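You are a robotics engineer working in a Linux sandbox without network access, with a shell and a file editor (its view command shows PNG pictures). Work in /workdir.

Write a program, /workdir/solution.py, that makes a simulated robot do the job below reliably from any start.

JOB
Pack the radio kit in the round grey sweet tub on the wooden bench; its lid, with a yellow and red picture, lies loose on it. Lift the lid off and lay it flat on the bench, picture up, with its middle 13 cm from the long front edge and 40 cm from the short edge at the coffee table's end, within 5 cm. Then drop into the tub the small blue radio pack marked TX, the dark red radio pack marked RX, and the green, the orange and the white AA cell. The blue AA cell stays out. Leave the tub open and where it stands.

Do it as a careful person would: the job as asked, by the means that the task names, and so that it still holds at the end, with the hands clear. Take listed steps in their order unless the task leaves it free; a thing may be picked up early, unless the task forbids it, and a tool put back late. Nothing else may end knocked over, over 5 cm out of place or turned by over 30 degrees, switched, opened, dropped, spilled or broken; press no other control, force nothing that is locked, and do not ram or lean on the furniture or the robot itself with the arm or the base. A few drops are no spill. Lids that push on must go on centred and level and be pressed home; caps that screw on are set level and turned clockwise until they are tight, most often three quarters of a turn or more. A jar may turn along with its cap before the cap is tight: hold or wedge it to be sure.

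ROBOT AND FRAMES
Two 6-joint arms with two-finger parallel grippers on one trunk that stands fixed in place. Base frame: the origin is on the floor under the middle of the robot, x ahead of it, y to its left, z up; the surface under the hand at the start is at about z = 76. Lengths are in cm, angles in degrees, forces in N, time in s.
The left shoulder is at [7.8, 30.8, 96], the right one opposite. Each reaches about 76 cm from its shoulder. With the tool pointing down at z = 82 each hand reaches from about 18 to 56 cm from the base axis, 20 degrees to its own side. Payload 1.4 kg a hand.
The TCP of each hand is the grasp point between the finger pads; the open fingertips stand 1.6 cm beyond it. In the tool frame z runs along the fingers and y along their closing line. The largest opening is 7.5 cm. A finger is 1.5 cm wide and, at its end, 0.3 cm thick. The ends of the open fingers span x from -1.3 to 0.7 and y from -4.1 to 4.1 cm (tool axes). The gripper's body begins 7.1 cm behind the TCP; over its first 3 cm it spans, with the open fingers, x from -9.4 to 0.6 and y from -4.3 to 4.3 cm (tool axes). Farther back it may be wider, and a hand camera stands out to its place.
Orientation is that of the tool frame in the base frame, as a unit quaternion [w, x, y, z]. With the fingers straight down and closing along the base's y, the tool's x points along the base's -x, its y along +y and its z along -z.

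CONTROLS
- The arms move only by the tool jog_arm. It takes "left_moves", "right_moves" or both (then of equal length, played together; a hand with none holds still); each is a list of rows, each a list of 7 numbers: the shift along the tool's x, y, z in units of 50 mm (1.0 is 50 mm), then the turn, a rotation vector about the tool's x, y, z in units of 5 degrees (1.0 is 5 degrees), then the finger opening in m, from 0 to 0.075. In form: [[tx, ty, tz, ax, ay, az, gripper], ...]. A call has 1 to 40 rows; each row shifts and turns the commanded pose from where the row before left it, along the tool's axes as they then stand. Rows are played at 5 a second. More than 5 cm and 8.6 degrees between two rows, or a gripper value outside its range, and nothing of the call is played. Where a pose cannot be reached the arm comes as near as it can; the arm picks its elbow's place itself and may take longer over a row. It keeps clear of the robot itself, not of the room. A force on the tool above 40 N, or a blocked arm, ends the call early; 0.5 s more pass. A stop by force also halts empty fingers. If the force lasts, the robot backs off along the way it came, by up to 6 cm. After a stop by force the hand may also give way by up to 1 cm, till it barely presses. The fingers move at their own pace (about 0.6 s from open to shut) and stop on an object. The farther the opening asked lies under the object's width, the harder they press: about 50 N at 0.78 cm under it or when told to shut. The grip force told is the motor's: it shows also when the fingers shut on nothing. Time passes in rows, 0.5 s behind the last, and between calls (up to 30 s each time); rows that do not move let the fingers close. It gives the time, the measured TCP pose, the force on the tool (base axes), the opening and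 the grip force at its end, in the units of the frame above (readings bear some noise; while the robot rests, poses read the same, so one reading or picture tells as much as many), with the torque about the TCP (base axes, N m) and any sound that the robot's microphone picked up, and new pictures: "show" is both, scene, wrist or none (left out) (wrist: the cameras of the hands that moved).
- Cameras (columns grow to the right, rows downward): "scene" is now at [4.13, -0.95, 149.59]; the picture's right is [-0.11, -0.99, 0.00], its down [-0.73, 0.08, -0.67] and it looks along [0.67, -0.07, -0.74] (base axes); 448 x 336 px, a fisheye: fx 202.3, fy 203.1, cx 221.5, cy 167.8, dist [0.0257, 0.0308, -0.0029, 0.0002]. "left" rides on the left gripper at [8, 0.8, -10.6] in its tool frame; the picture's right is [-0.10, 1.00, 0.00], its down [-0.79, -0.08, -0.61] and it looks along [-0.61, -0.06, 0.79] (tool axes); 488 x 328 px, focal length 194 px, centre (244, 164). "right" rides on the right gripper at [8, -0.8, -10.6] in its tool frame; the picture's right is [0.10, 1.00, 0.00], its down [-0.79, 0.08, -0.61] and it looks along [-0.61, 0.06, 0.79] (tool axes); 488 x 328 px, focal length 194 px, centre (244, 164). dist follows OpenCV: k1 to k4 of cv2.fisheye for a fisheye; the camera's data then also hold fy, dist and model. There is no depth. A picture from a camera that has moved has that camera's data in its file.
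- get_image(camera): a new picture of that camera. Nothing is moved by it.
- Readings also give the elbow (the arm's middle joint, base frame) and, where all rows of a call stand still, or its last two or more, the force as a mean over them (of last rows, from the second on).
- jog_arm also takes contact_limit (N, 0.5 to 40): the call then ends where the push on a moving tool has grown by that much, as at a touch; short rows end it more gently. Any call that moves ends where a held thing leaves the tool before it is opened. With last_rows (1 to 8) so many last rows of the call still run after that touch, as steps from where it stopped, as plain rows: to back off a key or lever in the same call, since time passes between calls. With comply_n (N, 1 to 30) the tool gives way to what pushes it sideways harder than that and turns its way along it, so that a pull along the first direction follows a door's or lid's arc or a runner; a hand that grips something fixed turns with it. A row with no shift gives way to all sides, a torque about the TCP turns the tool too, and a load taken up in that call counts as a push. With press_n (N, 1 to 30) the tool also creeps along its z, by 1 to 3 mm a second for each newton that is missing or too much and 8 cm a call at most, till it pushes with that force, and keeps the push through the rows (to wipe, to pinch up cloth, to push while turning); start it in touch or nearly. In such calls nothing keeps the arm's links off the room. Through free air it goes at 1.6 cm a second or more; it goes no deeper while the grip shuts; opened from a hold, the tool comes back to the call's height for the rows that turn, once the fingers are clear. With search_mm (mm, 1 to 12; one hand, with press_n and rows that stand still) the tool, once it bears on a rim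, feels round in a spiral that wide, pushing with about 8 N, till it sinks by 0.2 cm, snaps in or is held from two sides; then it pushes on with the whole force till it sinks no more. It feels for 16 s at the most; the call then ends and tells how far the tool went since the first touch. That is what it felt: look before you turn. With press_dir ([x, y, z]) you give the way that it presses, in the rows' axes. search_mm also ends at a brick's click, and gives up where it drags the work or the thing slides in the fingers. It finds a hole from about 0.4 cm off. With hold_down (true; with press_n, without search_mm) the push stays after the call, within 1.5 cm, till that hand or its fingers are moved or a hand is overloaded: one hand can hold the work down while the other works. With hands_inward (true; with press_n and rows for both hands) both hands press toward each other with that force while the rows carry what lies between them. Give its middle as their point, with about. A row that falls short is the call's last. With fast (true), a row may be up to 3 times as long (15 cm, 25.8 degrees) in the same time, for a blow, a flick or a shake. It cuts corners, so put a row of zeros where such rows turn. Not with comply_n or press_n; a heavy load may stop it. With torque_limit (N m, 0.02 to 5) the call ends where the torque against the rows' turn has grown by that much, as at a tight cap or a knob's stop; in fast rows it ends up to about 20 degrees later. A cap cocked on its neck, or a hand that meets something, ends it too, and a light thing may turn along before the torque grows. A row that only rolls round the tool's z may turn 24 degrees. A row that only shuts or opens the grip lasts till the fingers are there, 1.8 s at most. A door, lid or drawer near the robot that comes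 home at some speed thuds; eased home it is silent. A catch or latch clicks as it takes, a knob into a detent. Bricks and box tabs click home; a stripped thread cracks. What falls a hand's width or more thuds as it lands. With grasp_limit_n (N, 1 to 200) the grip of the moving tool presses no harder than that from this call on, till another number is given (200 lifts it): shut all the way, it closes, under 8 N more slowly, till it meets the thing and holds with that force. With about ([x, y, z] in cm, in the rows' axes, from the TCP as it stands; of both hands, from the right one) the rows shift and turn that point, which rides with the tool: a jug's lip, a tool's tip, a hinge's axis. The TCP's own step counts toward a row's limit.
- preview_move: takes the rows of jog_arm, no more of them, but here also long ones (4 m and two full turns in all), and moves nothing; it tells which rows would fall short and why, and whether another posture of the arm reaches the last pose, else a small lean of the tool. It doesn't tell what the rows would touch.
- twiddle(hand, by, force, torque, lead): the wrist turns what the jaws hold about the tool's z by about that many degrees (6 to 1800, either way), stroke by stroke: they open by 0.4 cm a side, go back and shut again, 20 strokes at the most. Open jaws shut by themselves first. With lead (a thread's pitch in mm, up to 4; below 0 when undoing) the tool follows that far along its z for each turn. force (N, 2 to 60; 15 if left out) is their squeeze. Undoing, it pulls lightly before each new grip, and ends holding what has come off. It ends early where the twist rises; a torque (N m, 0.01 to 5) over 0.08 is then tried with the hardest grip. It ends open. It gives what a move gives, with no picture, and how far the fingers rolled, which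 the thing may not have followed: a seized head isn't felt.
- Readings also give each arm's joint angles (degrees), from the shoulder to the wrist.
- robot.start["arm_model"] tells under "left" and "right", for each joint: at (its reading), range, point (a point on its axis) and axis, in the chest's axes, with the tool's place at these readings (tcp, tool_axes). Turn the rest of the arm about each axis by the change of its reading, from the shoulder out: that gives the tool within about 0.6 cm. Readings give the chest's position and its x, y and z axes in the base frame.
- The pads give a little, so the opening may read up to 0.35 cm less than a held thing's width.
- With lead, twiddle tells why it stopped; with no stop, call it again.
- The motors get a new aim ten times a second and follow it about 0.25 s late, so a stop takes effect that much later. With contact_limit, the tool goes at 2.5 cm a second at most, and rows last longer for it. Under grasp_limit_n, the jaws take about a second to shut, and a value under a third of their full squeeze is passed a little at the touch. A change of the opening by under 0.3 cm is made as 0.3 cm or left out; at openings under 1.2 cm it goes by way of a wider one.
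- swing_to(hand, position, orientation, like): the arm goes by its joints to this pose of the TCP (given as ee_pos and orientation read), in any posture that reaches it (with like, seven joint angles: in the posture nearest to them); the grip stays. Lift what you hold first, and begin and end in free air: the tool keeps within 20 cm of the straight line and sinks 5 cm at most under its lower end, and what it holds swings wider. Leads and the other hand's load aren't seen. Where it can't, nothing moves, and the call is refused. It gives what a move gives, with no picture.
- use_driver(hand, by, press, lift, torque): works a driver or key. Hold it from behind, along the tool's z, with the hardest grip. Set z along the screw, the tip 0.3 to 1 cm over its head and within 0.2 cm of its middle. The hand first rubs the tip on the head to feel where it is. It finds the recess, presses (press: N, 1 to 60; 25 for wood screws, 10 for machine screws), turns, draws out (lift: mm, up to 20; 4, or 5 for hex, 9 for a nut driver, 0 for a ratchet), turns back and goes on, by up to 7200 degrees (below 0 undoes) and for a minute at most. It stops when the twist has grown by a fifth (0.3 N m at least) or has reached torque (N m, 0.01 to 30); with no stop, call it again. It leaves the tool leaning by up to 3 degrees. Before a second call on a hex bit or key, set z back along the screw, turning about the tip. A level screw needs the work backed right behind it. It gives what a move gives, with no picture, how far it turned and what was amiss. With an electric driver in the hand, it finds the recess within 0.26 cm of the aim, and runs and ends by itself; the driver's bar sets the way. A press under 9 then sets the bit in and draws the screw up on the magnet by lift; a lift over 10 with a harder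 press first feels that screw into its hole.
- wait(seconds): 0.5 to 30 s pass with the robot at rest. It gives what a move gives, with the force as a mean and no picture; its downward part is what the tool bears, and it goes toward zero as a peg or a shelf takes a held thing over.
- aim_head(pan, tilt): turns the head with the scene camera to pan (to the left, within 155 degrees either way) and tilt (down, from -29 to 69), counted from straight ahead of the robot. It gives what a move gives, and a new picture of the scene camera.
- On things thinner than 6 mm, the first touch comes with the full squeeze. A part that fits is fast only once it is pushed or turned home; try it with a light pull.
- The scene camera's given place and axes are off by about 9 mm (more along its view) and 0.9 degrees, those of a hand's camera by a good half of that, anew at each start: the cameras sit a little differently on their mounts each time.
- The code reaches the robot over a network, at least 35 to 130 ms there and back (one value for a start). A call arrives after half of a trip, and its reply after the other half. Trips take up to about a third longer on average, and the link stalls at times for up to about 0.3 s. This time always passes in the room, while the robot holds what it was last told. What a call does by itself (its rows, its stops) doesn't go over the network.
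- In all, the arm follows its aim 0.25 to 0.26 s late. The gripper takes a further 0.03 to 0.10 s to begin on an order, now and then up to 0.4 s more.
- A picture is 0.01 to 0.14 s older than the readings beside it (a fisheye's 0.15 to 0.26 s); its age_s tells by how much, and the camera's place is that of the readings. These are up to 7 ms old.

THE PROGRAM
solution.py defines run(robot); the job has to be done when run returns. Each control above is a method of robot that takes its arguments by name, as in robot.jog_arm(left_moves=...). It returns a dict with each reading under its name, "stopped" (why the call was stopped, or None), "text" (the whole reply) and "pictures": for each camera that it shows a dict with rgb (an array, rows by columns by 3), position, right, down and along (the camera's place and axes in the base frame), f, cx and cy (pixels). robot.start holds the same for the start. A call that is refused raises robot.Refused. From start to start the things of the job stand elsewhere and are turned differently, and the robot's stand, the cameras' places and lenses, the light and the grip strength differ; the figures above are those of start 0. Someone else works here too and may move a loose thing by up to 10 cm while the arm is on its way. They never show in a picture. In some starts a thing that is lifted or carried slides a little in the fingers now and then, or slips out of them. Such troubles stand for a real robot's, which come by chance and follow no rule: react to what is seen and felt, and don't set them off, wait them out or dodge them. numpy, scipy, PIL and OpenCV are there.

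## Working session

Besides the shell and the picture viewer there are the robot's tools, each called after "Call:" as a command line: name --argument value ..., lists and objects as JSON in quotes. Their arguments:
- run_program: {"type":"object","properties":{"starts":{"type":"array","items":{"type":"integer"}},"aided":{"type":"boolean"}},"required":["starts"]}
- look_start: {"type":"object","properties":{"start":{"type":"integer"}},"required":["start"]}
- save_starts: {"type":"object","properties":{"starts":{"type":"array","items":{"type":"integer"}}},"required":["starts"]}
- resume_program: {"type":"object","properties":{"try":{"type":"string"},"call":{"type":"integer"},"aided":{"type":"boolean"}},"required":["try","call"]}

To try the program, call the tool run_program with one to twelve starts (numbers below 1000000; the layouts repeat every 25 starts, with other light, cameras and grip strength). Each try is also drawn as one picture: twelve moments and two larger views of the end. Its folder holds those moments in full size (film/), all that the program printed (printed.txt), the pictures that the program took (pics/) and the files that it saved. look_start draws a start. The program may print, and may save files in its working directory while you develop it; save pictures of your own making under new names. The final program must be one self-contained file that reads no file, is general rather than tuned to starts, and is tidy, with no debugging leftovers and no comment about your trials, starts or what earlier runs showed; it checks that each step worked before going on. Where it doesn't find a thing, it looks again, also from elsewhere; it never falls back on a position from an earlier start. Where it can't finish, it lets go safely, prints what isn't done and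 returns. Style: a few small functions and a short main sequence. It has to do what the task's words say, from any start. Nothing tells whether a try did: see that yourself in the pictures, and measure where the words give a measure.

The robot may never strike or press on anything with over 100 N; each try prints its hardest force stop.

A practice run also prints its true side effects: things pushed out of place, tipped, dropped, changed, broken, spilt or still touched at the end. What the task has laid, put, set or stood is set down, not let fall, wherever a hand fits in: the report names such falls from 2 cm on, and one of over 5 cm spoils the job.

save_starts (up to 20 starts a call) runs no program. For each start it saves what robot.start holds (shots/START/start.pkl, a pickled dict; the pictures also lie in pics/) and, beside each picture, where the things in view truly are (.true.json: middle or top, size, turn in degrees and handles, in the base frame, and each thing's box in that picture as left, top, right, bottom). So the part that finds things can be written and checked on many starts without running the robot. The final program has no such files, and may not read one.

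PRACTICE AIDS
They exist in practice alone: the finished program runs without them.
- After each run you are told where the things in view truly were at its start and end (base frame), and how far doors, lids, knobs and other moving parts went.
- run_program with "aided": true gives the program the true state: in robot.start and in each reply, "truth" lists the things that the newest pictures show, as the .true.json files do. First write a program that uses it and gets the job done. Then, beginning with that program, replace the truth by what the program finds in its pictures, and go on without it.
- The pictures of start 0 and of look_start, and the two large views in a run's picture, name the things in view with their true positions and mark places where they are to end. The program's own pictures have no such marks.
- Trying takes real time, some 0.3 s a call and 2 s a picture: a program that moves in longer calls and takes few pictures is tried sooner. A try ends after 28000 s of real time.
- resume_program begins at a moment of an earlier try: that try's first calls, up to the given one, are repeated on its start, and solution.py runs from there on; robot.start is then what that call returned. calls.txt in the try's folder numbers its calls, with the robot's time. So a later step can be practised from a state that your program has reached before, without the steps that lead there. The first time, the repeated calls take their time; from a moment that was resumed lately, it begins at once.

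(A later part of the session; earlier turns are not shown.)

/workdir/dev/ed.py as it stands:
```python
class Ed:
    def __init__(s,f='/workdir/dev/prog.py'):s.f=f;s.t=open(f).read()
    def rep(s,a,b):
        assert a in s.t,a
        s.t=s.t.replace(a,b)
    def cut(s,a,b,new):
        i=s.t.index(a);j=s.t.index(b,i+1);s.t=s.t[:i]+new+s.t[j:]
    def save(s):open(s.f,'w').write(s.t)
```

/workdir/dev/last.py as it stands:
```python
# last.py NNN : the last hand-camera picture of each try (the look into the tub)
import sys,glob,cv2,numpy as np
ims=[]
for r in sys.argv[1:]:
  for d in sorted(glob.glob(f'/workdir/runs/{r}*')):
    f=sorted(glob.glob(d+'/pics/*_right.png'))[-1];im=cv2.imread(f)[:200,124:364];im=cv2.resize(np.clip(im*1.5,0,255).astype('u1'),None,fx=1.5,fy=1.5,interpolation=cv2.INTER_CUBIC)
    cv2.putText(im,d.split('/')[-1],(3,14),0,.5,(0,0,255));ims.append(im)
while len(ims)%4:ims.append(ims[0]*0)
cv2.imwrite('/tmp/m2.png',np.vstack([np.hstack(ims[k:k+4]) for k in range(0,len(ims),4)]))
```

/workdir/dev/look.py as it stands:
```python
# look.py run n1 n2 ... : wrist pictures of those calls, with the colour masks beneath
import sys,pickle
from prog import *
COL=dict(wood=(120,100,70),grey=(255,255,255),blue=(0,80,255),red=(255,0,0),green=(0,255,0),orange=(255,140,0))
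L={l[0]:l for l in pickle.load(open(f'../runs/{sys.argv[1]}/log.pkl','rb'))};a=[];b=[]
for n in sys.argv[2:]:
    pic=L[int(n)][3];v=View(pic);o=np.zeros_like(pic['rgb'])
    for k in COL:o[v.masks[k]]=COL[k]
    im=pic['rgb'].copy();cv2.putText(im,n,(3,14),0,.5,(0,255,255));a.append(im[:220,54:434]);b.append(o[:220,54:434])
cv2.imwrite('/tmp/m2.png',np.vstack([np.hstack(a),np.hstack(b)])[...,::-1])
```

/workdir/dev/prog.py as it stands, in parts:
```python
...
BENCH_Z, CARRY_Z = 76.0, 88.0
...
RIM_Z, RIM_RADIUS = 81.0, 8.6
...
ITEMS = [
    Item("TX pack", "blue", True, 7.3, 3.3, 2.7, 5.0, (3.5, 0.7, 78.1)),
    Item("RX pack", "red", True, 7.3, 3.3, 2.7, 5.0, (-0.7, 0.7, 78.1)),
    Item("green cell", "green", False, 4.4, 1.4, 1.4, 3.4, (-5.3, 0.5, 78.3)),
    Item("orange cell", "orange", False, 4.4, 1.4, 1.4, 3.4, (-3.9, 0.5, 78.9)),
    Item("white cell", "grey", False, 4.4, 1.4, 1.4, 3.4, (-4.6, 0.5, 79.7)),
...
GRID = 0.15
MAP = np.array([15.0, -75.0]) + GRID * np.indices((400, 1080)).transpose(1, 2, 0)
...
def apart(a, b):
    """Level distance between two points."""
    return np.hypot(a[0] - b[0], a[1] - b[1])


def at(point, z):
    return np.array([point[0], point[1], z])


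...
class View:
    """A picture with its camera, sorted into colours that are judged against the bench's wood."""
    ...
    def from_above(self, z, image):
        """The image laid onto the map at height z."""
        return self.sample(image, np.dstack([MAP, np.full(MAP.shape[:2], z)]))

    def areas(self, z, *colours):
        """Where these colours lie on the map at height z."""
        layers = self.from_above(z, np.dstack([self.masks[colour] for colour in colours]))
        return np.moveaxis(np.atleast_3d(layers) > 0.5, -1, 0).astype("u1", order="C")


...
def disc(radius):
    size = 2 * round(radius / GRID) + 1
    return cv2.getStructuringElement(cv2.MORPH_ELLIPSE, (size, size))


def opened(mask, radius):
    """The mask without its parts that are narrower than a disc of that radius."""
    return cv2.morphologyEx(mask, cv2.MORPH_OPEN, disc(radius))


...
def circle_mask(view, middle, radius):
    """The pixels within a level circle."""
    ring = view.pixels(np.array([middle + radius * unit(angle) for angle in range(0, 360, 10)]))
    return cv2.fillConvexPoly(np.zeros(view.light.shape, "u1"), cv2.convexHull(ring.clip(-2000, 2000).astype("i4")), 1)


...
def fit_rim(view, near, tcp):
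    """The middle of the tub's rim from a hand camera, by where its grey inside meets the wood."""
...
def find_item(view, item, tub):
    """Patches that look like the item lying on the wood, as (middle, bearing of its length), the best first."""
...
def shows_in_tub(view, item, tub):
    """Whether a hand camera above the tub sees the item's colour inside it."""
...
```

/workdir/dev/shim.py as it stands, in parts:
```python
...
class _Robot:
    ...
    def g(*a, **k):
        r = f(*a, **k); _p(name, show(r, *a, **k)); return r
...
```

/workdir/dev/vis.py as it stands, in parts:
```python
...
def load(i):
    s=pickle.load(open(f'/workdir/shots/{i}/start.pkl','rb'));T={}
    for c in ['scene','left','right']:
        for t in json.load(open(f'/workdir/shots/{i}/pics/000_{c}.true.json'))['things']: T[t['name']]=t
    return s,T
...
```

Call:
run_program --starts '[75,76,77,78]' --aided true

```text
start 75: the program ran to its end; ended at 404 s after 284 calls; force stops 0; side effects: none; picture: runs/021_start75/film.png
truly, at the start (base frame, cm): sweet tub lid middle [40.7, 4.0, 81.3], turned -90.0 degrees; green AA cell middle [32.1, -17.9, 76.7], turned 62.0 degrees; sweet tub middle [43.0, 5.0, 78.5], turned -90.0 degrees; orange AA cell middle [44.5, -24.5, 76.7], turned -150.0 degrees; white AA cell middle [32.5, -26.4, 76.7], turned 111.0 degrees; radio receiver middle [43.5, -12.0, 77.3], turned -90.0 degrees; radio transmitter middle [31.5, -12.0, 77.3], turned -90.0 degrees; radio transmitter power button middle [28.4, -12.0, 78.7], slid to -0.0 (shut 0.0, open 0.2); copy button middle [57.4, -17.1, 79.9], slid to -0.0 (shut 0.0, open 0.2); backup drive power switch middle [59.6, -14.2, 80.0], turned to -12.0 degrees (shut -12.0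, open 12.0); cable test button middle [58.6, 42.0, 80.5], slid to -0.0 (shut 0.0, open 0.2); card backup drive middle [59.5, -17.5, 77.8], turned -101.0 degrees; red memory card middle [61.3, -17.9, 79.5], turned -101.0 degrees; erase button middle [59.4, -7.3, 80.5], slid to -0.0 (shut 0.0, open 0.2); cell test button middle [62.0, -31.4, 78.5], slid to -0.0 (shut 0.0, open 0.2); cable tester power switch middle [59.9, 53.1, 80.6], turned to -12.0 degrees (shut -12.0, open 12.0)
truly, at the end (base frame, cm): sweet tub lid middle [40.2, 29.6, 76.2], turned -90.0 degrees; test bench top [63.5, -5.0, 76.0], turned -90.0 degrees; green AA cell middle [44.8, 0.5, 77.1], turned -47.0 degrees; sweet tub middle [42.7, 5.7, 78.5], turned -88.0 degrees; radio receiver middle [43.2, 5.0, 77.7], turned -50.0 degrees; radio transmitter middle [39.3, 7.5, 78.0], turned 171.0 degrees; blue AA cell middle [58.0, -45.8, 76.7], turned -55.0 degrees; clear adapter pack middle [61.5, -57.5, 76.8], turned -99.0 degrees; cell test button middle [62.0, -31.4, 78.5], slid to -0.0 (shut 0.0, open 0.2); sponge middle [61.5, -69.0, 77.6]; cell tester middle [63.5, -29.5, 77.6], turned -80.0 degrees
truly, parts that move: radio transmitter power button slides from 0 (shut) to 2 (open) mm: -0 at the start, -0 to -0 on the way, -0 at the end; copy button slides from 0 (shut) to 2 (open) mm: -0 at the start, -0 to -0 on the way, -0 at the end; backup drive power switch turns from -12 (shut) to 12 (open) degrees: -12 at the start, -12 to -12 on the way, -12 at the end; cable test button slides from 0 (shut) to 2 (open) mm: -0 at the start, -0 to -0 on the way, -0 at the end; erase button slides from 0 (shut) to 2 (open) mm: -0 at the start, -0 to -0 on the way, -0 at the end; cell test button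 slides from 0 (shut) to 2 (open) mm: -0 at the start, -0 to -0 on the way, -0 at the end; cable tester power switch turns from -12 (shut) to 12 (open) degrees: -12 at the start, -12 to -12 on the way, -12 at the end; stop button slides from 0 (shut) to 2 (open) mm: -0 at the start, -0 to -0 on the way, -0 at the end
The kit is packed and the lid lies at its place.

start 76: the program ran to its end; ended at 377 s after 259 calls; force stops 0; side effects: none; picture: runs/021_start76/film.png
truly, at the start (base frame, cm): sweet tub lid middle [40.7, 4.0, 81.3], turned -90.0 degrees; green AA cell middle [30.3, -16.4, 76.7], turned -76.0 degrees; sweet tub middle [43.0, 5.0, 78.5], turned -90.0 degrees; orange AA cell middle [52.8, -33.9, 76.7], turned -158.0 degrees; white AA cell middle [43.9, -24.9, 76.7], turned 34.0 degrees; radio receiver middle [43.5, -12.0, 77.3], turned -90.0 degrees; radio transmitter middle [31.5, -12.0, 77.3], turned -90.0 degrees; radio transmitter power button middle [28.4, -12.0, 78.7], slid to -0.0 (shut 0.0, open 0.2); copy button middle [57.4, -17.1, 79.9], slid to -0.0 (shut 0.0, open 0.2); backup drive power switch middle [59.6, -14.2, 80.0], turned to -12.0 degrees (shut -12.0, open 12.0); erase button middle [59.4, -7.3, 80.5], slid to -0.0 (shut 0.0, open 0.2); stop button middle [59.0, -4.7, 80.5], slid to -0.0 (shut 0.0, open 0.2); card backup drive middle [59.5, -17.5, 77.8], turned -101.0 degrees; record button middle [58.6, -2.1, 80.5], slid to -0.0 (shut 0.0, open 0.2); red memory card middle [61.3, -17.9, 79.5], turned -101.0 degrees; recorder power switch middle [58.3, 0.6, 80.6], turned to -12.0 degrees (shut -12.0, open 12.0)
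truly, at the end (base frame, cm): sweet tub lid middle [40.3, 32.0, 76.2], turned -90.0 degrees; test bench top [63.5, -5.0, 76.0], turned -90.0 degrees; green AA cell middle [48.8, 5.1, 78.1], turned 174.0 degrees; sweet tub middle [42.9, 5.4, 78.5], turned -89.0 degrees; orange AA cell middle [38.6, 2.1, 78.1], turned 120.0 degrees; white AA cell middle [39.7, -2.8, 76.7], turned 77.0 degrees; radio receiver middle [44.5, 1.9, 77.8], turned 99.0 degrees; radio transmitter middle [40.3, 7.5, 77.7], turned -47.0 degrees; blue AA cell middle [58.0, -45.8, 76.7], turned -55.0 degrees; clear adapter pack middle [61.5, -57.5, 76.8], turned -99.0 degrees; cell test button middle [62.0, -31.4, 78.5], slid to -0.0 (shut 0.0, open 0.2); sponge middle [61.5, -69.0, 77.6]; cell tester middle [63.5, -29.5, 77.6], turned -80.0 degrees
truly, parts that move: radio transmitter power button slides from 0 (shut) to 2 (open) mm: -0 at the start, -0 to -0 on the way, -0 at the end; copy button slides from 0 (shut) to 2 (open) mm: -0 at the start, -0 to -0 on the way, -0 at the end; backup drive power switch turns from -12 (shut) to 12 (open) degrees: -12 at the start, -12 to -12 on the way, -12 at the end; erase button slides from 0 (shut) to 2 (open) mm: -0 at the start, -0 to -0 on the way, -0 at the end; stop button slides from 0 (shut) to 2 (open) mm: -0 at the start, -0 to -0 on the way, -0 at the end; record button slides from 0 (shut) to 2 (open) mm: -0 at the start, -0 to -0 on the way, -0 at the end; recorder power switch turns from -12 (shut) to 12 (open) degrees: -12 at the start, -12 to -12 on the way, -12 at the end; cell test button slides from 0 (shut) to 2 (open) mm: -0 at the start, -0 to -0 on the way, -0 at the end
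The kit is packed and the lid lies at its place.

start 77: the program ran to its end; ended at 447 s after 316 calls; force stops 0; side effects: none; picture: runs/021_start77/film.png
truly, at the start (base frame, cm): sweet tub lid middle [45.7, 4.0, 81.3], turned -90.0 degrees; green AA cell middle [37.8, -23.3, 76.7], turned -129.0 degrees; sweet tub middle [48.0, 5.0, 78.5], turned -90.0 degrees; orange AA cell middle [51.2, -31.1, 76.7], turned -92.0 degrees; white AA cell middle [36.6, -30.2, 76.7], turned -176.0 degrees; radio receiver middle [48.5, -12.0, 77.3], turned -90.0 degrees; radio transmitter middle [36.5, -12.0, 77.3], turned -90.0 degrees; copy button middle [62.4, -17.1, 79.9], slid to -0.0 (shut 0.0, open 0.2); cable test button middle [63.6, 42.0, 80.5], slid to -0.0 (shut 0.0, open 0.2); backup drive power switch middle [64.6, -14.2, 80.0], turned to -12.0 degrees (shut -12.0, open 12.0); card backup drive middle [64.5, -17.5, 77.8], turned -101.0 degrees; red memory card middle [66.3, -17.9, 79.5], turned -101.0 degrees; erase button middle [64.4, -7.3, 80.5], slid to -0.0 (shut 0.0, open 0.2); tone generator power switch middle [63.4, 26.7, 80.4], turned to -12.0 degrees (shut -12.0, open 12.0); cell test button middle [67.0, -31.4, 78.5], slid to -0.0 (shut 0.0, open 0.2); cable tester power switch middle [64.9, 53.1, 80.6], turned to -12.0 degrees (shut -12.0, open 12.0)
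truly, at the end (base frame, cm): sweet tub lid middle [44.2, 29.9, 76.2], turned -90.0 degrees; test bench top [68.5, -5.0, 76.0], turned -90.0 degrees; sweet tub middle [48.4, 7.4, 78.5], turned -91.0 degrees; radio receiver middle [48.4, 6.4, 77.7], turned -44.0 degrees; radio transmitter middle [46.2, 10.5, 77.7], turned -38.0 degrees; blue AA cell middle [63.0, -45.8, 76.7], turned -55.0 degrees; clear adapter pack middle [66.5, -57.5, 76.8], turned -99.0 degrees
truly, parts that move: copy button slides from 0 (shut) to 2 (open) mm: -0 at the start, -0 to -0 on the way, -0 at the end; cable test button slides from 0 (shut) to 2 (open) mm: -0 at the start, -0 to -0 on the way, -0 at the end; backup drive power switch turns from -12 (shut) to 12 (open) degrees: -12 at the start, -12 to -12 on the way, -12 at the end; erase button slides from 0 (shut) to 2 (open) mm: -0 at the start, -0 to -0 on the way, -0 at the end; tone generator power switch turns from -12 (shut) to 12 (open) degrees: -12 at the start, -12 to -12 on the way, -12 at the end; cell test button slides from 0 (shut) to 2 (open) mm: -0 at the start, -0 to -0 on the way, -0 at the end; cable tester power switch turns from -12 (shut) to 12 (open) degrees: -12 at the start, -12 to -12 on the way, -12 at the end; stop button slides from 0 (shut) to 2 (open) mm: -0 at the start, -0 to -0 on the way, -0 at the end
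The kit is packed and the lid lies at its place.

start 78: the program ran to its end; ended at 478 s after 330 calls; force stops 0; side effects: none; picture: runs/021_start78/film.png
truly, at the start (base frame, cm): sweet tub lid middle [45.7, -1.0, 81.3], turned -90.0 degrees; green AA cell middle [43.2, -36.1, 76.7], turned -16.0 degrees; sweet tub middle [48.0, 0.0, 78.5], turned -90.0 degrees; orange AA cell middle [55.3, -28.8, 76.7], turned -64.0 degrees; white AA cell middle [55.9, -19.8, 76.7], turned 17.0 degrees; radio receiver middle [48.5, -17.0, 77.3], turned -90.0 degrees; radio transmitter middle [36.5, -17.0, 77.3], turned -90.0 degrees; backup drive power switch middle [64.6, -19.2, 80.0], turned to -12.0 degrees (shut -12.0, open 12.0); card backup drive middle [64.5, -22.5, 77.8], turned -101.0 degrees; erase button middle [64.4, -12.3, 80.5], slid to -0.0 (shut 0.0, open 0.2); red memory card middle [66.3, -22.9, 79.5], turned -101.0 degrees; recorder power switch middle [63.3, -4.4, 80.6], turned to -12.0 degrees (shut -12.0, open 12.0); pitch knob middle [64.6, 17.5, 80.9], turned to 135.0 degrees (shut 0.0, open 270.0); tone generator power switch middle [63.4, 21.7, 80.4], turned to -12.0 degrees (shut -12.0, open 12.0)
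truly, at the end (base frame, cm): sweet tub lid middle [44.4, 26.6, 76.2], turned -90.0 degrees; green AA cell middle [46.9, -3.5, 78.4], turned 40.0 degrees; sweet tub middle [48.6, 1.8, 78.5], turned -84.0 degrees; orange AA cell middle [51.1, -1.6, 77.1], turned 130.0 degrees; radio receiver middle [50.2, 2.4, 77.7], turned -48.0 degrees; radio transmitter middle [45.6, 3.8, 77.8], turned -47.0 degrees; blue AA cell middle [63.0, -50.8, 76.7], turned -55.0 degrees
truly, parts that move: backup drive power switch turns from -12 (shut) to 12 (open) degrees: -12 at the start, -12 to -12 on the way, -12 at the end; erase button slides from 0 (shut) to 2 (open) mm: -0 at the start, -0 to -0 on the way, -0 at the end; recorder power switch turns from -12 (shut) to 12 (open) degrees: -12 at the start, -12 to -12 on the way, -12 at the end; pitch knob turns from 0 (shut) to 270 (open) degrees: 135 at the start, 135 to 135 on the way, 135 at the end; tone generator power switch turns from -12 (shut) to 12 (open) degrees: -12 at the start, -12 to -12 on the way, -12 at the end; radio transmitter power button slides from 0 (shut) to 2 (open) mm: -0 at the start, -0 to -0 on the way, -0 at the end; record button slides from 0 (shut) to 2 (open) mm: -0 at the start, -0 to -0 on the way, -0 at the end; stop button slides from 0 (shut) to 2 (open) mm: -0 at the start, -0 to -0 on the way, -0 at the end
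The kit is packed and the lid lies at its place.
```

```bash
cd /workdir/dev; python audit.py 021 | grep -v lookouts; python last.py 021; awk '/===== white/{f=1} f' ../runs/021_start76/trace.txt | tail -22 | cut -c1-170
```

```text
021_start75 lid [ 0.2 -0.4] z 76.2 t 0 | tub [-0.3  0.7] 2.0 [(33, '', 0.6)] | r,z 3.8/78.0 0.9/77.7 5.6/77.1 8.9/76.7 3.6/77.1 | F (13, 'locate', 168)
021_start76 lid [0.3 2. ] z 76.2 t 0 | tub [-0.1  0.4] 1.0 [(33, '', 0.5)] | r,z 3.3/77.7 3.8/77.8 5.9/78.1 5.4/78.1 8.8/76.7 | F (12, 'lay_lid', 20)
021_start77 lid [-0.8 -0.1] z 76.2 t 0 | tub [0.4 2.4] -1.0 [(70, 'TX', 1.9), (93, 'TX', 0.9)] | r,z 3.8/77.7 1.0/77.7 5.5/77.1 3.8/77.1 4.7/78.0 | F (13, 'look', 186)
021_start78 lid [-0.6  1.6] z 76.2 t 0 | tub [0.6 1.8] 6.0 [(248, 'or', 1.9)] | r,z 3.6/77.8 1.7/77.7 5.6/78.4 4.2/77.1 6.4/77.1 | F (15, 'locate', 76)
241 fit_rim [42.66  5.93 81.38] | true [42.9, 5.4, 78.5] 1 t0
241 shows_in_tub False | true [39.7, -2.8, 76.7] -13 t36
242   mv locate x1 [ 41.62 -12.17  94.74] err [-0.38 -0.17  0.74] w 0.0 F [-0.5, 0.5, 0.6]  
243 find_item [] | true [39.7, -2.8, 76.7] -13 t36
244   mv locate x1 [ 31.9  -43.71  94.68] err [-0.1   0.29 -0.32] w 0.0 F [-2.0, 1.2, -1.0]  
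245 find_item [] | true [39.7, -2.8, 76.7] -13 t36
246   mv locate x1 [29.76 -6.22 94.17] err [-0.24 -0.22  0.17] w 0.0 F [-4.0, -4.1, -2.2]  
247 find_item [] | true [39.7, -2.8, 76.7] -13 t36
248   mv locate x1 [38.22  7.82 95.07] err [ 0.22 -0.18  0.07] w 0.0 F [-6.0, -7.4, -3.5]  
249 find_item [] | true [39.7, -2.8, 76.7] -13 t36
250   mv locate x1 [ 33.37 -23.28  96.78] err [ 0.37  0.72 -0.22] w 0.0 F [3.2, 1.5, 1.0]  
251 find_item [] | true [39.7, -2.8, 76.7] -13 t36
252   mv locate x1 [ 43.87 -30.46  94.49] err [-0.13 -0.46  0.49] w 0.0 F [-5.1, 0.8, -2.0]  
253 find_item [] | true [39.7, -2.8, 76.7] -13 t36
254   mv locate x1 [ 42.26 -12.33  94.12] err [ 0.26 -0.33  0.12] w 0.0 F [-5.7, -3.9, -2.6]  
255 find_item [] | true [39.7, -2.8, 76.7] -13 t36
256   mv look x1 [39.63  3.32 88.95] err [-0.2   0.22 -0.05] w 0.0 F [3.6, 2.6, 1.2]  
257 fit_rim [42.6   5.89 81.32] | true [42.9, 5.4, 78.5] 1 t0
257 shows_in_tub True | true [39.7, -2.8, 76.7] -13 t36
257 packed True | true [39.7, -2.8, 76.7] -13 t36
258   mv park x1 [ 30.01 -49.81  98.14] err [0.01 0.19 0.14] w 0.0 F [-3.1, 3.1, -2.4]  
259 overview corner [27.76 73.12] goal [39.91 32.85 76.  ] lid [40.35 33.3  76.5 ] tub [42.45  6.3  81.  ] | true [40.3, 32.0, 76.2] 0 t0 | true [42.9, 5.4, 78.5] 1 t0
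```

View /tmp/m2.png

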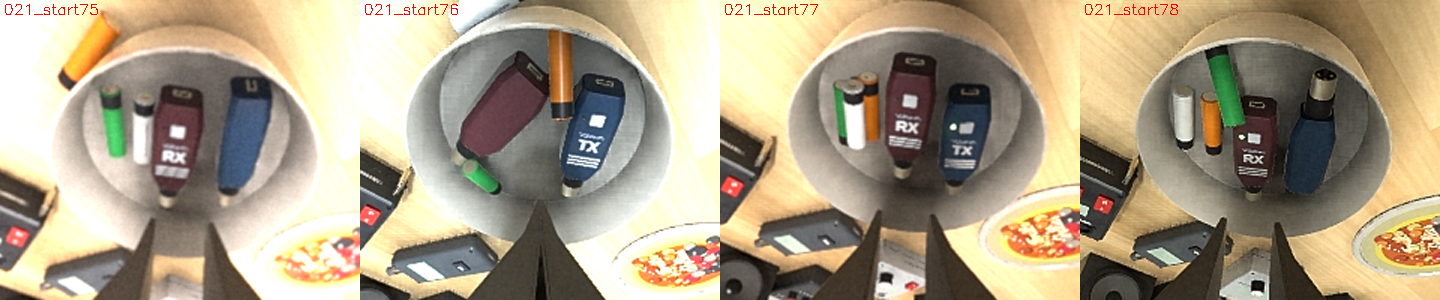

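```bash
cd /workdir; grep -n "click" runs/0[12]*/trace.txt | cut -c1-200; echo; awk '$1>=44 && $1<=100' runs/021_start77/trace.txt | grep -v 'close_in' | cut -c1-170
```

```text
runs/018_start35/trace.txt:129:132    !!  [('heard', 'click, click')]
runs/021_start76/trace.txt:217:199    !!  [('heard', 'click')]
runs/021_start78/trace.txt:71: 68    !!  [('heard', 'click')]

 44   mv grasp x1 [ 34.44 -12.46  78.39] err [ 0.1   0.06 -0.04] w 3.23 F [-1.7, -0.9, 1.5]  held [-1.7  0.6  1.7] t90
 45   mv grasp x1 [ 34.11 -12.68  80.21] err [-0.33 -0.22 -0.68] w 3.23 F [0.2, 0.1, -1.8]  held [-1.6  0.6  1.7] t89
 45    !! INJECT drop at [ 38.45 -12.68  83.55]
 46   mv rise x1 [ 44.55 -12.49  88.87] err [0.31 0.19 0.87] w 0.0 F [-1.4, -0.1, 0.5]  
 46 grasp False | true [40.6, -15.9, 77.4] 1 t87
 47   mv locate x1 [ 43.98 -30.13  94.03] err [-0.02 -0.13  0.03] w 0.0 F [-7.3, -0.6, -2.5]  
 48 find_item [(([ 40.15, -14.11]), -7)] | true [40.6, -15.9, 77.4] 1 t87
 50 find_item [(([ 38.89, -16.28]), 0)] | true [40.6, -15.9, 77.4] 1 t87
 52 find_item [(([ 39.19, -16.33]), -3)] | true [40.6, -15.9, 77.4] 1 t87
 54 find_item [] | true [49.7, -19.1, 77.4] -15 t88
 55   mv rise x1 [ 37.16 -16.33  87.25] err [-0.19 -0.13 -0.75] w 4.95 F [-0.7, 0.0, -2.6]  
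 56   mv locate x1 [ 42.35 -12.14  94.96] err [ 0.35 -0.14  0.96] w 0.13 F [4.6, 2.2, 2.6]  
 57 find_item [(([ 47.03, -19.27]), -20)] | true [49.7, -19.1, 77.4] -15 t87
 59 find_item [(([ 48.26, -19.39]), -17)] | true [49.7, -19.1, 77.4] -15 t87
 62 find_item [(([ 48.63, -19.02]), -19)] | true [49.7, -19.1, 77.4] -15 t87
 64 find_item [(([ 48.6 , -19.12]), -17)] | true [49.7, -19.1, 77.4] -15 t87
 64 pack_middle shift 0.0
 65   mv grasp x1 [ 48.41 -18.95  78.23] err [0.08 0.09 0.09] w 4.98 F [-6.5, -1.3, 1.4]  
 66   mv grasp x1 [ 48.43 -18.93  78.2 ] err [ 0.02  0.02 -0.03] w 3.27 F [-4.2, -1.2, 0.1]  held [-0.8  0.5  1.2] t88
 68   mv rise x2 [ 48.49 -18.93  88.07] err [0.06 0.   0.07] w 3.27 F [1.2, 0.4, -2.6]  held [-0.8  0.5  1.1] t88
 68 grasp True | true [49.7, -18.8, 87.3] -13 t88
 68    !! INJECT drop at [46.59 -7.68 88.59]
 69    !!  [('heard', 'thud')]
 69   mv look x1 [45.43  1.32 90.43] err [0.35 0.01 1.43] w 0.0 F [-3.6, -2.2, 0.2]  
 70 fit_rim [48.2   5.82 80.7 ] | true [47.8, 6.9, 78.5] -2 t0
 71   mv put_in x1 [44.93  7.63 85.05] err [-0.1  -0.07  0.05] w 0.0 F [-6.9, -7.7, -0.7]  
 72   mv rise x1 [44.97  7.61 87.37] err [ 0.04 -0.02 -0.63] w 0.0 F [-6.2, -7.3, -2.7]  
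 72 put_in None
 73   mv look x1 [45.05  3.12 88.53] err [-0.12 -0.07 -0.47] w 0.0 F [-1.4, -2.2, -2.1]  
 74 fit_rim [48.15  5.64 80.76] | true [47.8, 6.9, 78.5] -2 t0
 74 shows_in_tub False | true [46.0, -5.6, 77.3] -25 t90
 75   mv locate x1 [ 32.1  -43.79  95.01] err [0.1  0.21 0.01] w 0.0 F [-3.0, 1.7, -2.2]  
 76 find_item [] | true [46.0, -5.6, 77.3] -25 t90
 77   mv locate x1 [29.71 -6.2  94.01] err [-0.29 -0.2   0.01] w 0.0 F [-2.9, -3.3, -1.5]  
 78 find_item [(([43.63, -7.27]), -30)] | true [46.0, -5.6, 77.3] -25 t90
 80 find_item [(([44.73, -6.43]), -30)] | true [46.0, -5.6, 77.3] -25 t90
 82 find_item [(([45.28, -6.25]), -34)] | true [46.0, -5.6, 77.3] -25 t90
 84 find_item [(([45.48, -5.97]), -31)] | true [46.0, -5.6, 77.3] -25 t90
 84 pack_middle shift 0.0
 85   mv grasp x1 [44.09 -6.03 81.4 ] err [ 0.14  0.01 -0.19] w 5.02 F [1.8, 2.2, -0.4]  
 87   mv grasp x2 [44.09 -5.18 81.58] err [-0.06 -0.   -0.01] w 5.02 F [-1.7, -0.4, 0.7]  
 88   mv grasp x1 [45.16 -5.48 78.41] err [-0.07  0.34  0.27] w 5.02 F [-1.0, 0.2, 1.7]  
 89   mv grasp x1 [45.23 -5.5  78.27] err [ 0.07 -0.02 -0.14] w 3.27 F [0.1, -0.3, 1.1]  held [-0.4  0.7  1.1] t90
 91   mv rise x2 [45.24 -5.49 88.25] err [0.01 0.01 0.25] w 3.27 F [8.0, 6.0, 0.3]  held [-0.3  0.6  1.2] t90
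 91 grasp True | true [46.2, -5.3, 87.2] -27 t90
 92   mv look x1 [45.45  2.94 90.13] err [ 0.32 -0.08  1.13] w 3.27 F [-4.2, -3.6, -2.8]  held [-1.4  0.6  1.5] t90
 93 fit_rim [48.42  6.53 80.75] | true [48.1, 7.7, 78.5] -2 t0
 94   mv put_in x1 [44.95  8.36 84.98] err [-0.31 -0.06 -0.02] w 3.27 F [-4.3, -5.0, -2.0]  held [-1.4  0.7  1.6] t90
 95   mv set_down x1 [45.4   8.66 82.19] err [0.14 0.24 0.19] w 3.27 F [0.5, 0.1, 0.0]  held [-1.4  0.8  1.6] t91
 96   mv set_down x1 [45.45  8.58 79.58] err [0.19 0.16 0.37] w 3.27 F [0.4, -1.4, 1.5]  held [-1.3  0.8  1.6] t91
 97   mv set_down x1 [45.49  8.63 79.51] err [ 0.04  0.05 -0.07] w 4.36 F [0.9, 0.8, 0.8]  
 99   mv rise x2 [44.84  7.93 88.1 ] err [ 0.06 -0.    0.1 ] w 4.36 F [1.8, 1.6, -1.0]  
 99 put_in None
100   mv look x1 [45.44  4.19 89.48] err [0.04 0.28 0.48] w 4.36 F [5.3, 4.8, 0.2]  
```

```bash
cd /workdir; for f in runs/0[012]*/trace.txt; do awk -v f=$f '/=====/{it=$3} /INJECT drop/{inj=$1} /left the tool/{ if ($1>inj+1 || inj=="") {row=$6; n=$1; getline; print f, it, n, "row", row, $2,$3,$4,$5,$6,$7,$8} }' $f; done; grep -c . /dev/null; awk '$1>=62 && $1<=70' runs/021_start78/trace.txt | cut -c1-170;  awk '$1>=195 && $1<=201' runs/021_start76/trace.txt | cut -c1-170
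```

```text
runs/009_start25/trace.txt  15 row 5 mv lift_lid x1 [35.25 -0.05 82.78] err
runs/009_start25/trace.txt  30 row 4 mv lift_lid x1 [35.29 0.26 82.87] err
runs/009_start25/trace.txt  46 row 5 mv lift_lid x1 [35.71 0.6 82.72] err
runs/009_start25/trace.txt  65 row 2 mv lift_lid x2 [35.75 0.55 82.92] err
runs/009_start25/trace.txt  81 row 2 mv lift_lid x2 [35.75 0.62 82.99] err
runs/009_start25/trace.txt  98 row 5 mv lift_lid x1 [35.69 0.63 82.87] err
runs/009_start25/trace.txt  116 row 4 mv lift_lid x1 [35.86 1.03 82.86] err
runs/014_start52/trace.txt orange 114 row 7 mv rise x2 [ 49.85 -31.08 87.4
runs/014_start57/trace.txt RX 64 row 5 mv rise x2 [ 42.34 -11.65 87.39]
runs/014_start58/trace.txt RX 69 row 7 mv look x2 [45. -2.41 89.47] err
runs/017_start31/trace.txt orange 155 row 5 mv rise x2 [ 58.03 -28.58 87.2
runs/017_start33/trace.txt orange 168 row 8 mv look x2 [44.58 -2.09 89.31] err
runs/017_start33/trace.txt white 211 row 5 mv rise x2 [ 44.57 -38.59 87.3
runs/018_start35/trace.txt TX 67 row 6 mv rise x2 [34.46 -7.19 87.42] err
runs/018_start35/trace.txt RX 116 row 6 mv rise x2 [33.83 -3.06 87.35] err
runs/019_start61/trace.txt RX 69 row 6 mv rise x2 [ 46.36 -12.74 87.38]
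runs/019_start63/trace.txt orange 127 row 7 mv rise x2 [ 58.16 -34.3 87.34]
runs/019_start63/trace.txt orange 142 row 7 mv rise x2 [ 58.44 -34.56 87.04]
0
 62   mv close_in x1 [ 35.41 -22.97  81.8 ] err [ 0.06 -0.09 -0.06] w 5.01 F [0.6, 0.8, 2.6]  
 63 find_item [(([ 36.73, -23.73]), -39)] | true [37.5, -24.0, 77.3] -31 t90
 63 pack_middle shift 0.0
 64   mv grasp x1 [ 36.5  -23.54  78.16] err [-0.01  0.01  0.02] w 5.01 F [0.3, 0.9, 2.2]  
 65   mv grasp x1 [ 36.5  -23.54  78.15] err [ 0.    0.   -0.01] w 3.26 F [-1.4, 0.3, 2.7]  held [-0.8  0.2  1.1] t90
 66   mv grasp x1 [ 35.93 -23.69  79.66] err [-0.57 -0.15 -0.99] w 3.26 F [0.5, 0.1, -2.5]  held [-0.7  0.2  1.1] t89
 67   mv rise x1 [ 44.4  -23.6   88.71] err [0.16 0.09 0.71] w 3.26 F [-5.0, -0.8, -1.3]  held [-0.6  0.1  1.1] t90
 67 grasp True | true [45.2, -24.1, 87.9] -35 t90
 67    !! INJECT drop at [ 44.56 -15.32  88.83]
 68    !!  [('heard', 'click')]
 68   mv look x1 [44.95 -3.05 89.34] err [ 0.16 -0.15  0.34] w 0.0 F [-2.5, -2.4, -0.1]  
 69 fit_rim [48.06 -0.66 80.73] | true [48.0, 0.0, 78.5] 0 t0
 70   mv put_in x1 [44.96  1.32 85.15] err [-0.16 -0.22  0.15] w 0.0 F [-1.1, 0.2, 0.2]  
195   mv grasp x1 [ 51.69 -33.81  77.77] err [-0.15  0.25  0.68] w 2.23 F [-6.4, 1.6, 3.8]  
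196   mv grasp x1 [ 52.31 -33.9   77.8 ] err [ 0.62 -0.09  0.03] w 1.3 F [5.3, -0.1, 2.9]  held [ 0.3 -0.1  1.1] t1
198   mv rise x2 [ 52.17 -33.97  88.01] err [-0.14 -0.07  0.01] w 1.3 F [-4.9, -0.3, -2.7]  held [ 0.2 -0.2  1.2] t1
198 grasp True | true [52.0, -34.2, 86.8] -73 t1
198    !! INJECT drop at [39.78  3.09 89.  ]
199    !!  [('heard', 'click')]
199   mv look x1 [40.43  2.85 89.42] err [ 0.65 -0.24  0.42] w 0.0 F [-3.0, -3.8, -0.2]  
200 fit_rim [42.68  5.91 81.3 ] | true [42.9, 5.4, 78.5] 1 t0
```

```bash
cd /workdir/dev; python look.py 021_start76 243 247 251 253 257
```

```text
(no output)
```

View /tmp/m2.png

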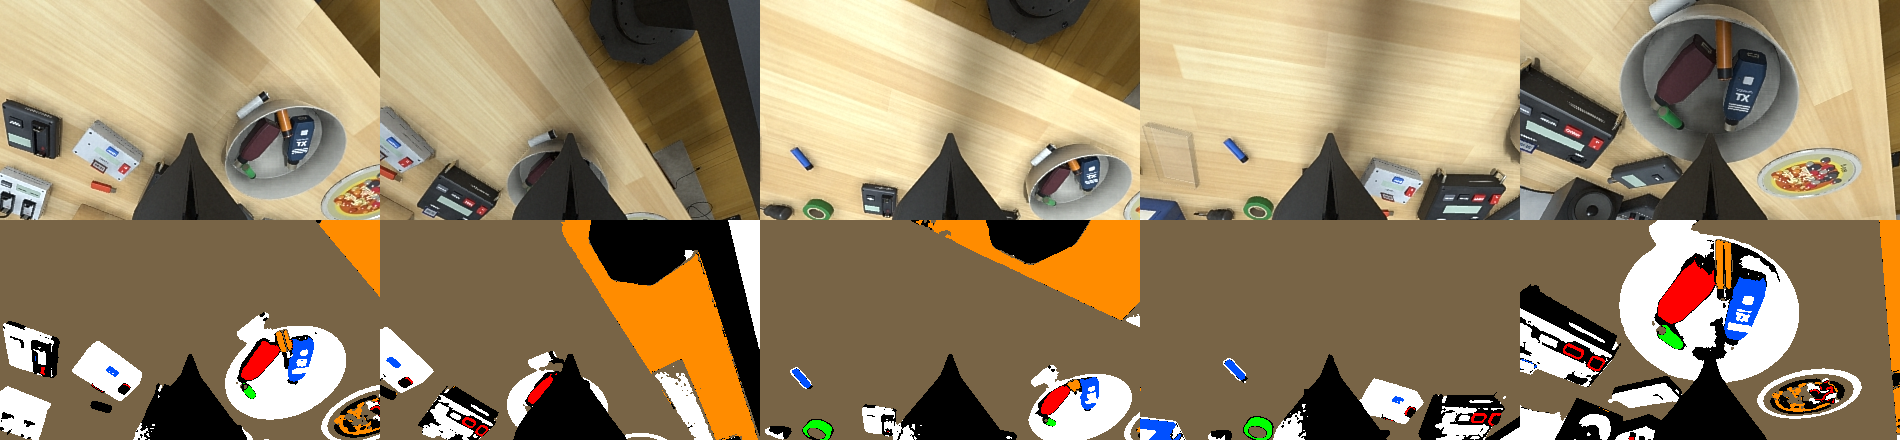

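```bash
cd /workdir/dev; python - <<'EOF'
from ed import Ed
e=Ed()
e.rep('''    """Whether a hand camera above the tub sees the item's colour inside it."""
    patch, tinted = view.areas(BENCH_Z + 1.5, item.colour, "tinted")
    patch &= np.linalg.norm(MAP - tub[:2], axis=2) < RIM_RADIUS
''','''    """Whether a hand camera above the tub sees the item's colour through its opening."""
    patch, tinted = view.areas(BENCH_Z + 1.5, item.colour, "tinted")
    patch &= view.from_above(BENCH_Z + 1.5, circle_mask(view, tub, RIM_RADIUS - 0.5)) > 0.5
    patch &= np.linalg.norm(MAP - tub[:2], axis=2) < RIM_RADIUS
''')
e.save()
EOF
cat > t15.py <<'EOF'
# shows_in_tub: false and missed sightings over all logged tub views
import sys,glob,pickle
from prog import *
from multiprocessing import Pool
N=['radio transmitter','radio receiver','green AA cell','orange AA cell','white AA cell']
from collections import Counter
def f(d):
    out=[]
    try:L=pickle.load(open(d+'/log.pkl','rb'))
    except:return out
    for n,fn,cur,pic,tcp,axes,T in L:
        if fn!='look':continue
        t=np.array(T['sweet tub']['centre'])
        if any(k in T and T[k]['centre'][2]>83 for k in N):continue
        v=View(pic);m=fit_rim(v,at(t,RIM_Z),tcp)
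        if m is None: out.append((d[-11:],n,'nofit',0,0,1));continue
        for it,k in zip(ITEMS,N):
            tr=bool(k in T and apart(T[k]['centre'],t)<8);s=bool(shows_in_tub(v,it,m));out.append((d[-11:],n,it.colour,tr,s,it.name==cur))
    return out
with Pool(2) as p:R=sum(p.map(f,sorted(glob.glob('../runs/01[2346789]*')+glob.glob('../runs/021*'))),[])
print(sorted(Counter(r[2:5] for r in R).items(),key=str));print([r for r in R if r[3]!=r[4]][:40])
EOF
time python t15.py
python - <<'EOF'
import pickle
from prog import *
L={l[0]:l for l in pickle.load(open('../runs/021_start76/log.pkl','rb'))};ims=[]
for n in (243,247,251):
    v=View(L[n][3]);z=76.7;li=v.from_above(z,v.light);g,=v.areas(z,'grey')
    i,j=((np.array([39.7,-2.8])-MAP[0,0])/GRID).astype(int);s=np.s_[i-50:i+50,j-50:j+50]
    ims.append(np.vstack([cv2.cvtColor((li[s]*200).clip(0,255).astype('u1'),8)]+[cv2.cvtColor(((g[s]>0)*(li[s]>t)*255).astype('u1'),8) for t in (0,.6,.75)]).transpose(1,0,2))
cv2.imwrite('/tmp/m2.png',cv2.resize(np.vstack(ims),None,fx=2.5,fy=2.5))
EOF
```

```text
[(('blue', False, False), 76), (('blue', True, True), 250), (('green', False, False), 169), (('green', True, False), 9), (('green', True, True), 148), (('grey', False, False), 280), (('grey', True, True), 46), (('nofit', 0, 0), 2), (('orange', False, False), 227), (('orange', True, False), 4), (('orange', True, True), 95), (('red', False, False), 118), (('red', True, True), 208)]
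[('012_start30', 146, 'green', True, False, False), ('013_start39', 145, 'green', True, False, False), ('013_start41', 144, 'green', True, False, False), ('014_start51', 145, 'green', True, False, False), ('014_start53', 148, 'green', True, False, False), ('014_start54', 153, 'orange', True, False, False), ('014_start55', 149, 'green', True, False, False), ('014_start58', 156, 'orange', True, False, False), ('014_start59', 140, 'green', True, False, False), ('019_start61', 171, 'green', True, False, False), ('019_start62', 164, 'green', True, False, False), ('021_start76', 235, 'orange', True, False, False), ('021_start76', 257, 'orange', True, False, False)]
real	2m17.164s
user	3m11.570s
sys	0m39.440s
```

View /tmp/m2.png

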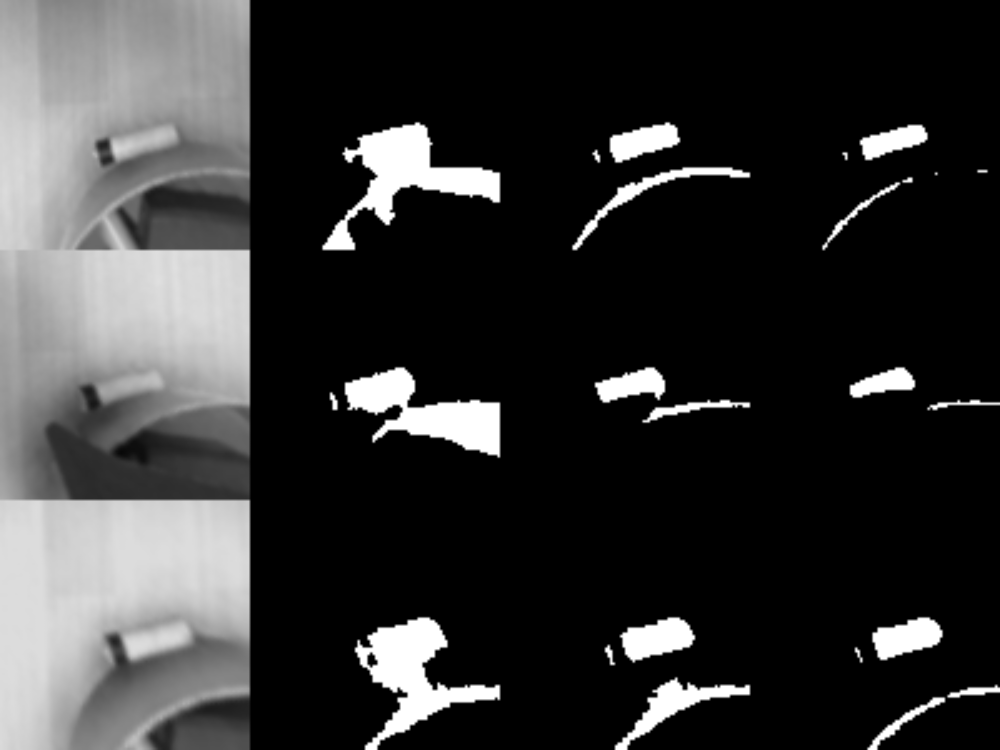

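```bash
cd /workdir/dev; cp prog.py prog_v3.py; python - <<'EOF'
from ed import Ed
e=Ed()
e.rep('''    wall = cv2.dilate(opened(grey, 1.8), disc(GRID)) & (np.linalg.norm(MAP - tub[:2], axis=2) < RIM_RADIUS + 8)
''','''    off_rim = np.linalg.norm(MAP - tub[:2], axis=2) - RIM_RADIUS
    mirrored = grey & (light < 0.65) & (off_rim < 4) & (item.colour == "grey")
    wall = cv2.dilate(opened(grey & ~mirrored, 1.8), disc(GRID)) & (off_rim < 8) | mirrored
''')
e.save()
EOF
cat > t23.py <<'EOF'
import sys,glob,pickle
import prog,prog_v3
from prog import *
from multiprocessing import Pool
from collections import Counter
def f(d):
    out=[]
    try:L=pickle.load(open(d+'/log.pkl','rb'))
    except:return out
    for n,fn,cur,pic,tcp,axes,T in L:
        if fn not in('locate','close_in') or cur!='white cell':continue
        t=np.array(T['sweet tub']['centre']);c=np.array(T['white AA cell']['centre']);v=View(pic);r=[]
        for M in (prog_v3,prog):
            P=[p for p in M.find_item(v,ITEMS[4],t) if apart(p[0],t)>7 and p[0][0]<t[0]+21]
            r+=[any(apart(p[0],c)<5 for p in P),sum(apart(p[0],c)>=5 for p in P)]
        out.append((d[-11:],n,fn,*map(int,r),round(apart(c,t),1)))
    return out
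with Pool(2) as p:R=sum(p.map(f,sorted(glob.glob('../runs/01[2346789]*')+glob.glob('../runs/021*'))),[])
print(sorted(Counter(r[2:7] for r in R).items(),key=str));print([r for r in R if r[3:5]!=r[5:7] or not r[5] or r[6]][:40])
EOF
time python t23.py
```

```text
[(('close_in', 0, 0, 0, 0), 3), (('close_in', 1, 0, 0, 0), 1), (('close_in', 1, 0, 1, 0), 163), (('close_in', 1, 0, 1, 1), 7), (('close_in', 1, 1, 0, 0), 1), (('close_in', 1, 1, 0, 1), 1), (('close_in', 1, 1, 1, 0), 3), (('close_in', 1, 1, 1, 1), 9), (('close_in', 1, 3, 1, 3), 1), (('locate', 0, 0, 0, 0), 8), (('locate', 0, 0, 1, 0), 5), (('locate', 1, 0, 1, 0), 44), (('locate', 1, 0, 1, 1), 3), (('locate', 1, 1, 1, 0), 14), (('locate', 1, 1, 1, 1), 3)]
[('012_start31', 119, 'locate', 1, 1, 1, 0, np.float64(33.1)), ('012_start34', 125, 'locate', 1, 1, 1, 0, np.float64(25.7)), ('012_start34', 127, 'close_in', 1, 0, 1, 1, np.float64(25.7)), ('012_start36', 120, 'locate', 1, 1, 1, 0, np.float64(35.2)), ('/013_start3', 127, 'locate', 0, 0, 0, 0, np.float64(21.3)), ('013_start40', 123, 'locate', 1, 1, 1, 0, np.float64(31.8)), ('013_start42', 122, 'close_in', 1, 1, 1, 1, np.float64(35.7)), ('013_start44', 123, 'locate', 1, 1, 1, 0, np.float64(24.5)), ('013_start44', 125, 'close_in', 1, 0, 1, 1, np.float64(24.5)), ('014_start43', 130, 'close_in', 0, 0, 0, 0, np.float64(35.8)), ('014_start50', 131, 'close_in', 1, 1, 1, 0, np.float64(33.4)), ('014_start51', 123, 'locate', 1, 1, 1, 0, np.float64(30.5)), ('014_start52', 140, 'locate', 1, 1, 1, 0, np.float64(37.0)), ('014_start52', 142, 'close_in', 1, 1, 1, 0, np.float64(37.0)), ('014_start53', 123, 'locate', 0, 0, 0, 0, np.float64(21.5)), ('014_start55', 132, 'close_in', 1, 0, 1, 1, np.float64(35.8)), ('014_start56', 121, 'locate', 1, 1, 1, 0, np.float64(34.0)), ('014_start58',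 140, 'close_in', 1, 1, 1, 1, np.float64(38.4)), ('014_start59', 119, 'locate', 1, 1, 1, 0, np.float64(27.2)), ('014_start59', 121, 'close_in', 1, 1, 1, 1, np.float64(27.2)), ('014_start59', 123, 'close_in', 1, 1, 1, 1, np.float64(27.2)), ('014_start59', 125, 'close_in', 1, 1, 1, 1, np.float64(27.2)), ('014_start60', 121, 'locate', 0, 0, 0, 0, np.float64(35.5)), ('014_start60', 123, 'locate', 0, 0, 0, 0, np.float64(35.5)), ('014_start60', 125, 'locate', 0, 0, 0, 0, np.float64(35.5)), ('014_start60', 133, 'close_in', 1, 3, 1, 3, np.float64(35.5)), ('017_start31', 183, 'locate', 1, 1, 1, 1, np.float64(33.4)), ('017_start33', 198, 'locate', 1, 1, 1, 0, np.float64(39.1)), ('017_start33', 219, 'close_in', 1, 1, 1, 1, np.float64(38.5)), ('017_start34', 144, 'locate', 1, 1, 1, 1, np.float64(28.8)), ('017_start34', 146, 'close_in', 1, 0, 1, 1, np.float64(28.8)), ('018_start35', 246, 'locate', 1, 0, 1, 1, np.float64(43.8)), ('018_start35', 266, 'locate', 1, 0, 1, 1, np.float64(11.3)), ('018_start35', 269, 'close_in', 1, 0, 1, 1, np.float64(11.3)), ('018_start37', 287, 'close_in', 1, 1, 0, 0, np.float64(11.4)), ('018_start37', 289, 'close_in', 1, 1, 0, 1, np.float64(11.4)), ('018_start37', 292, 'close_in', 1, 0, 0, 0, np.float64(11.4)), ('019_start61', 150, 'locate', 1, 1, 1, 0, np.float64(35.1)), ('019_start62', 141, 'close_in', 0, 0, 0, 0, np.float64(28.6)), ('019_start63', 170, 'close_in', 1, 1, 1, 1, np.float64(32.2))]
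real	0m43.182s
user	0m57.853s
sys	0m11.562s
```

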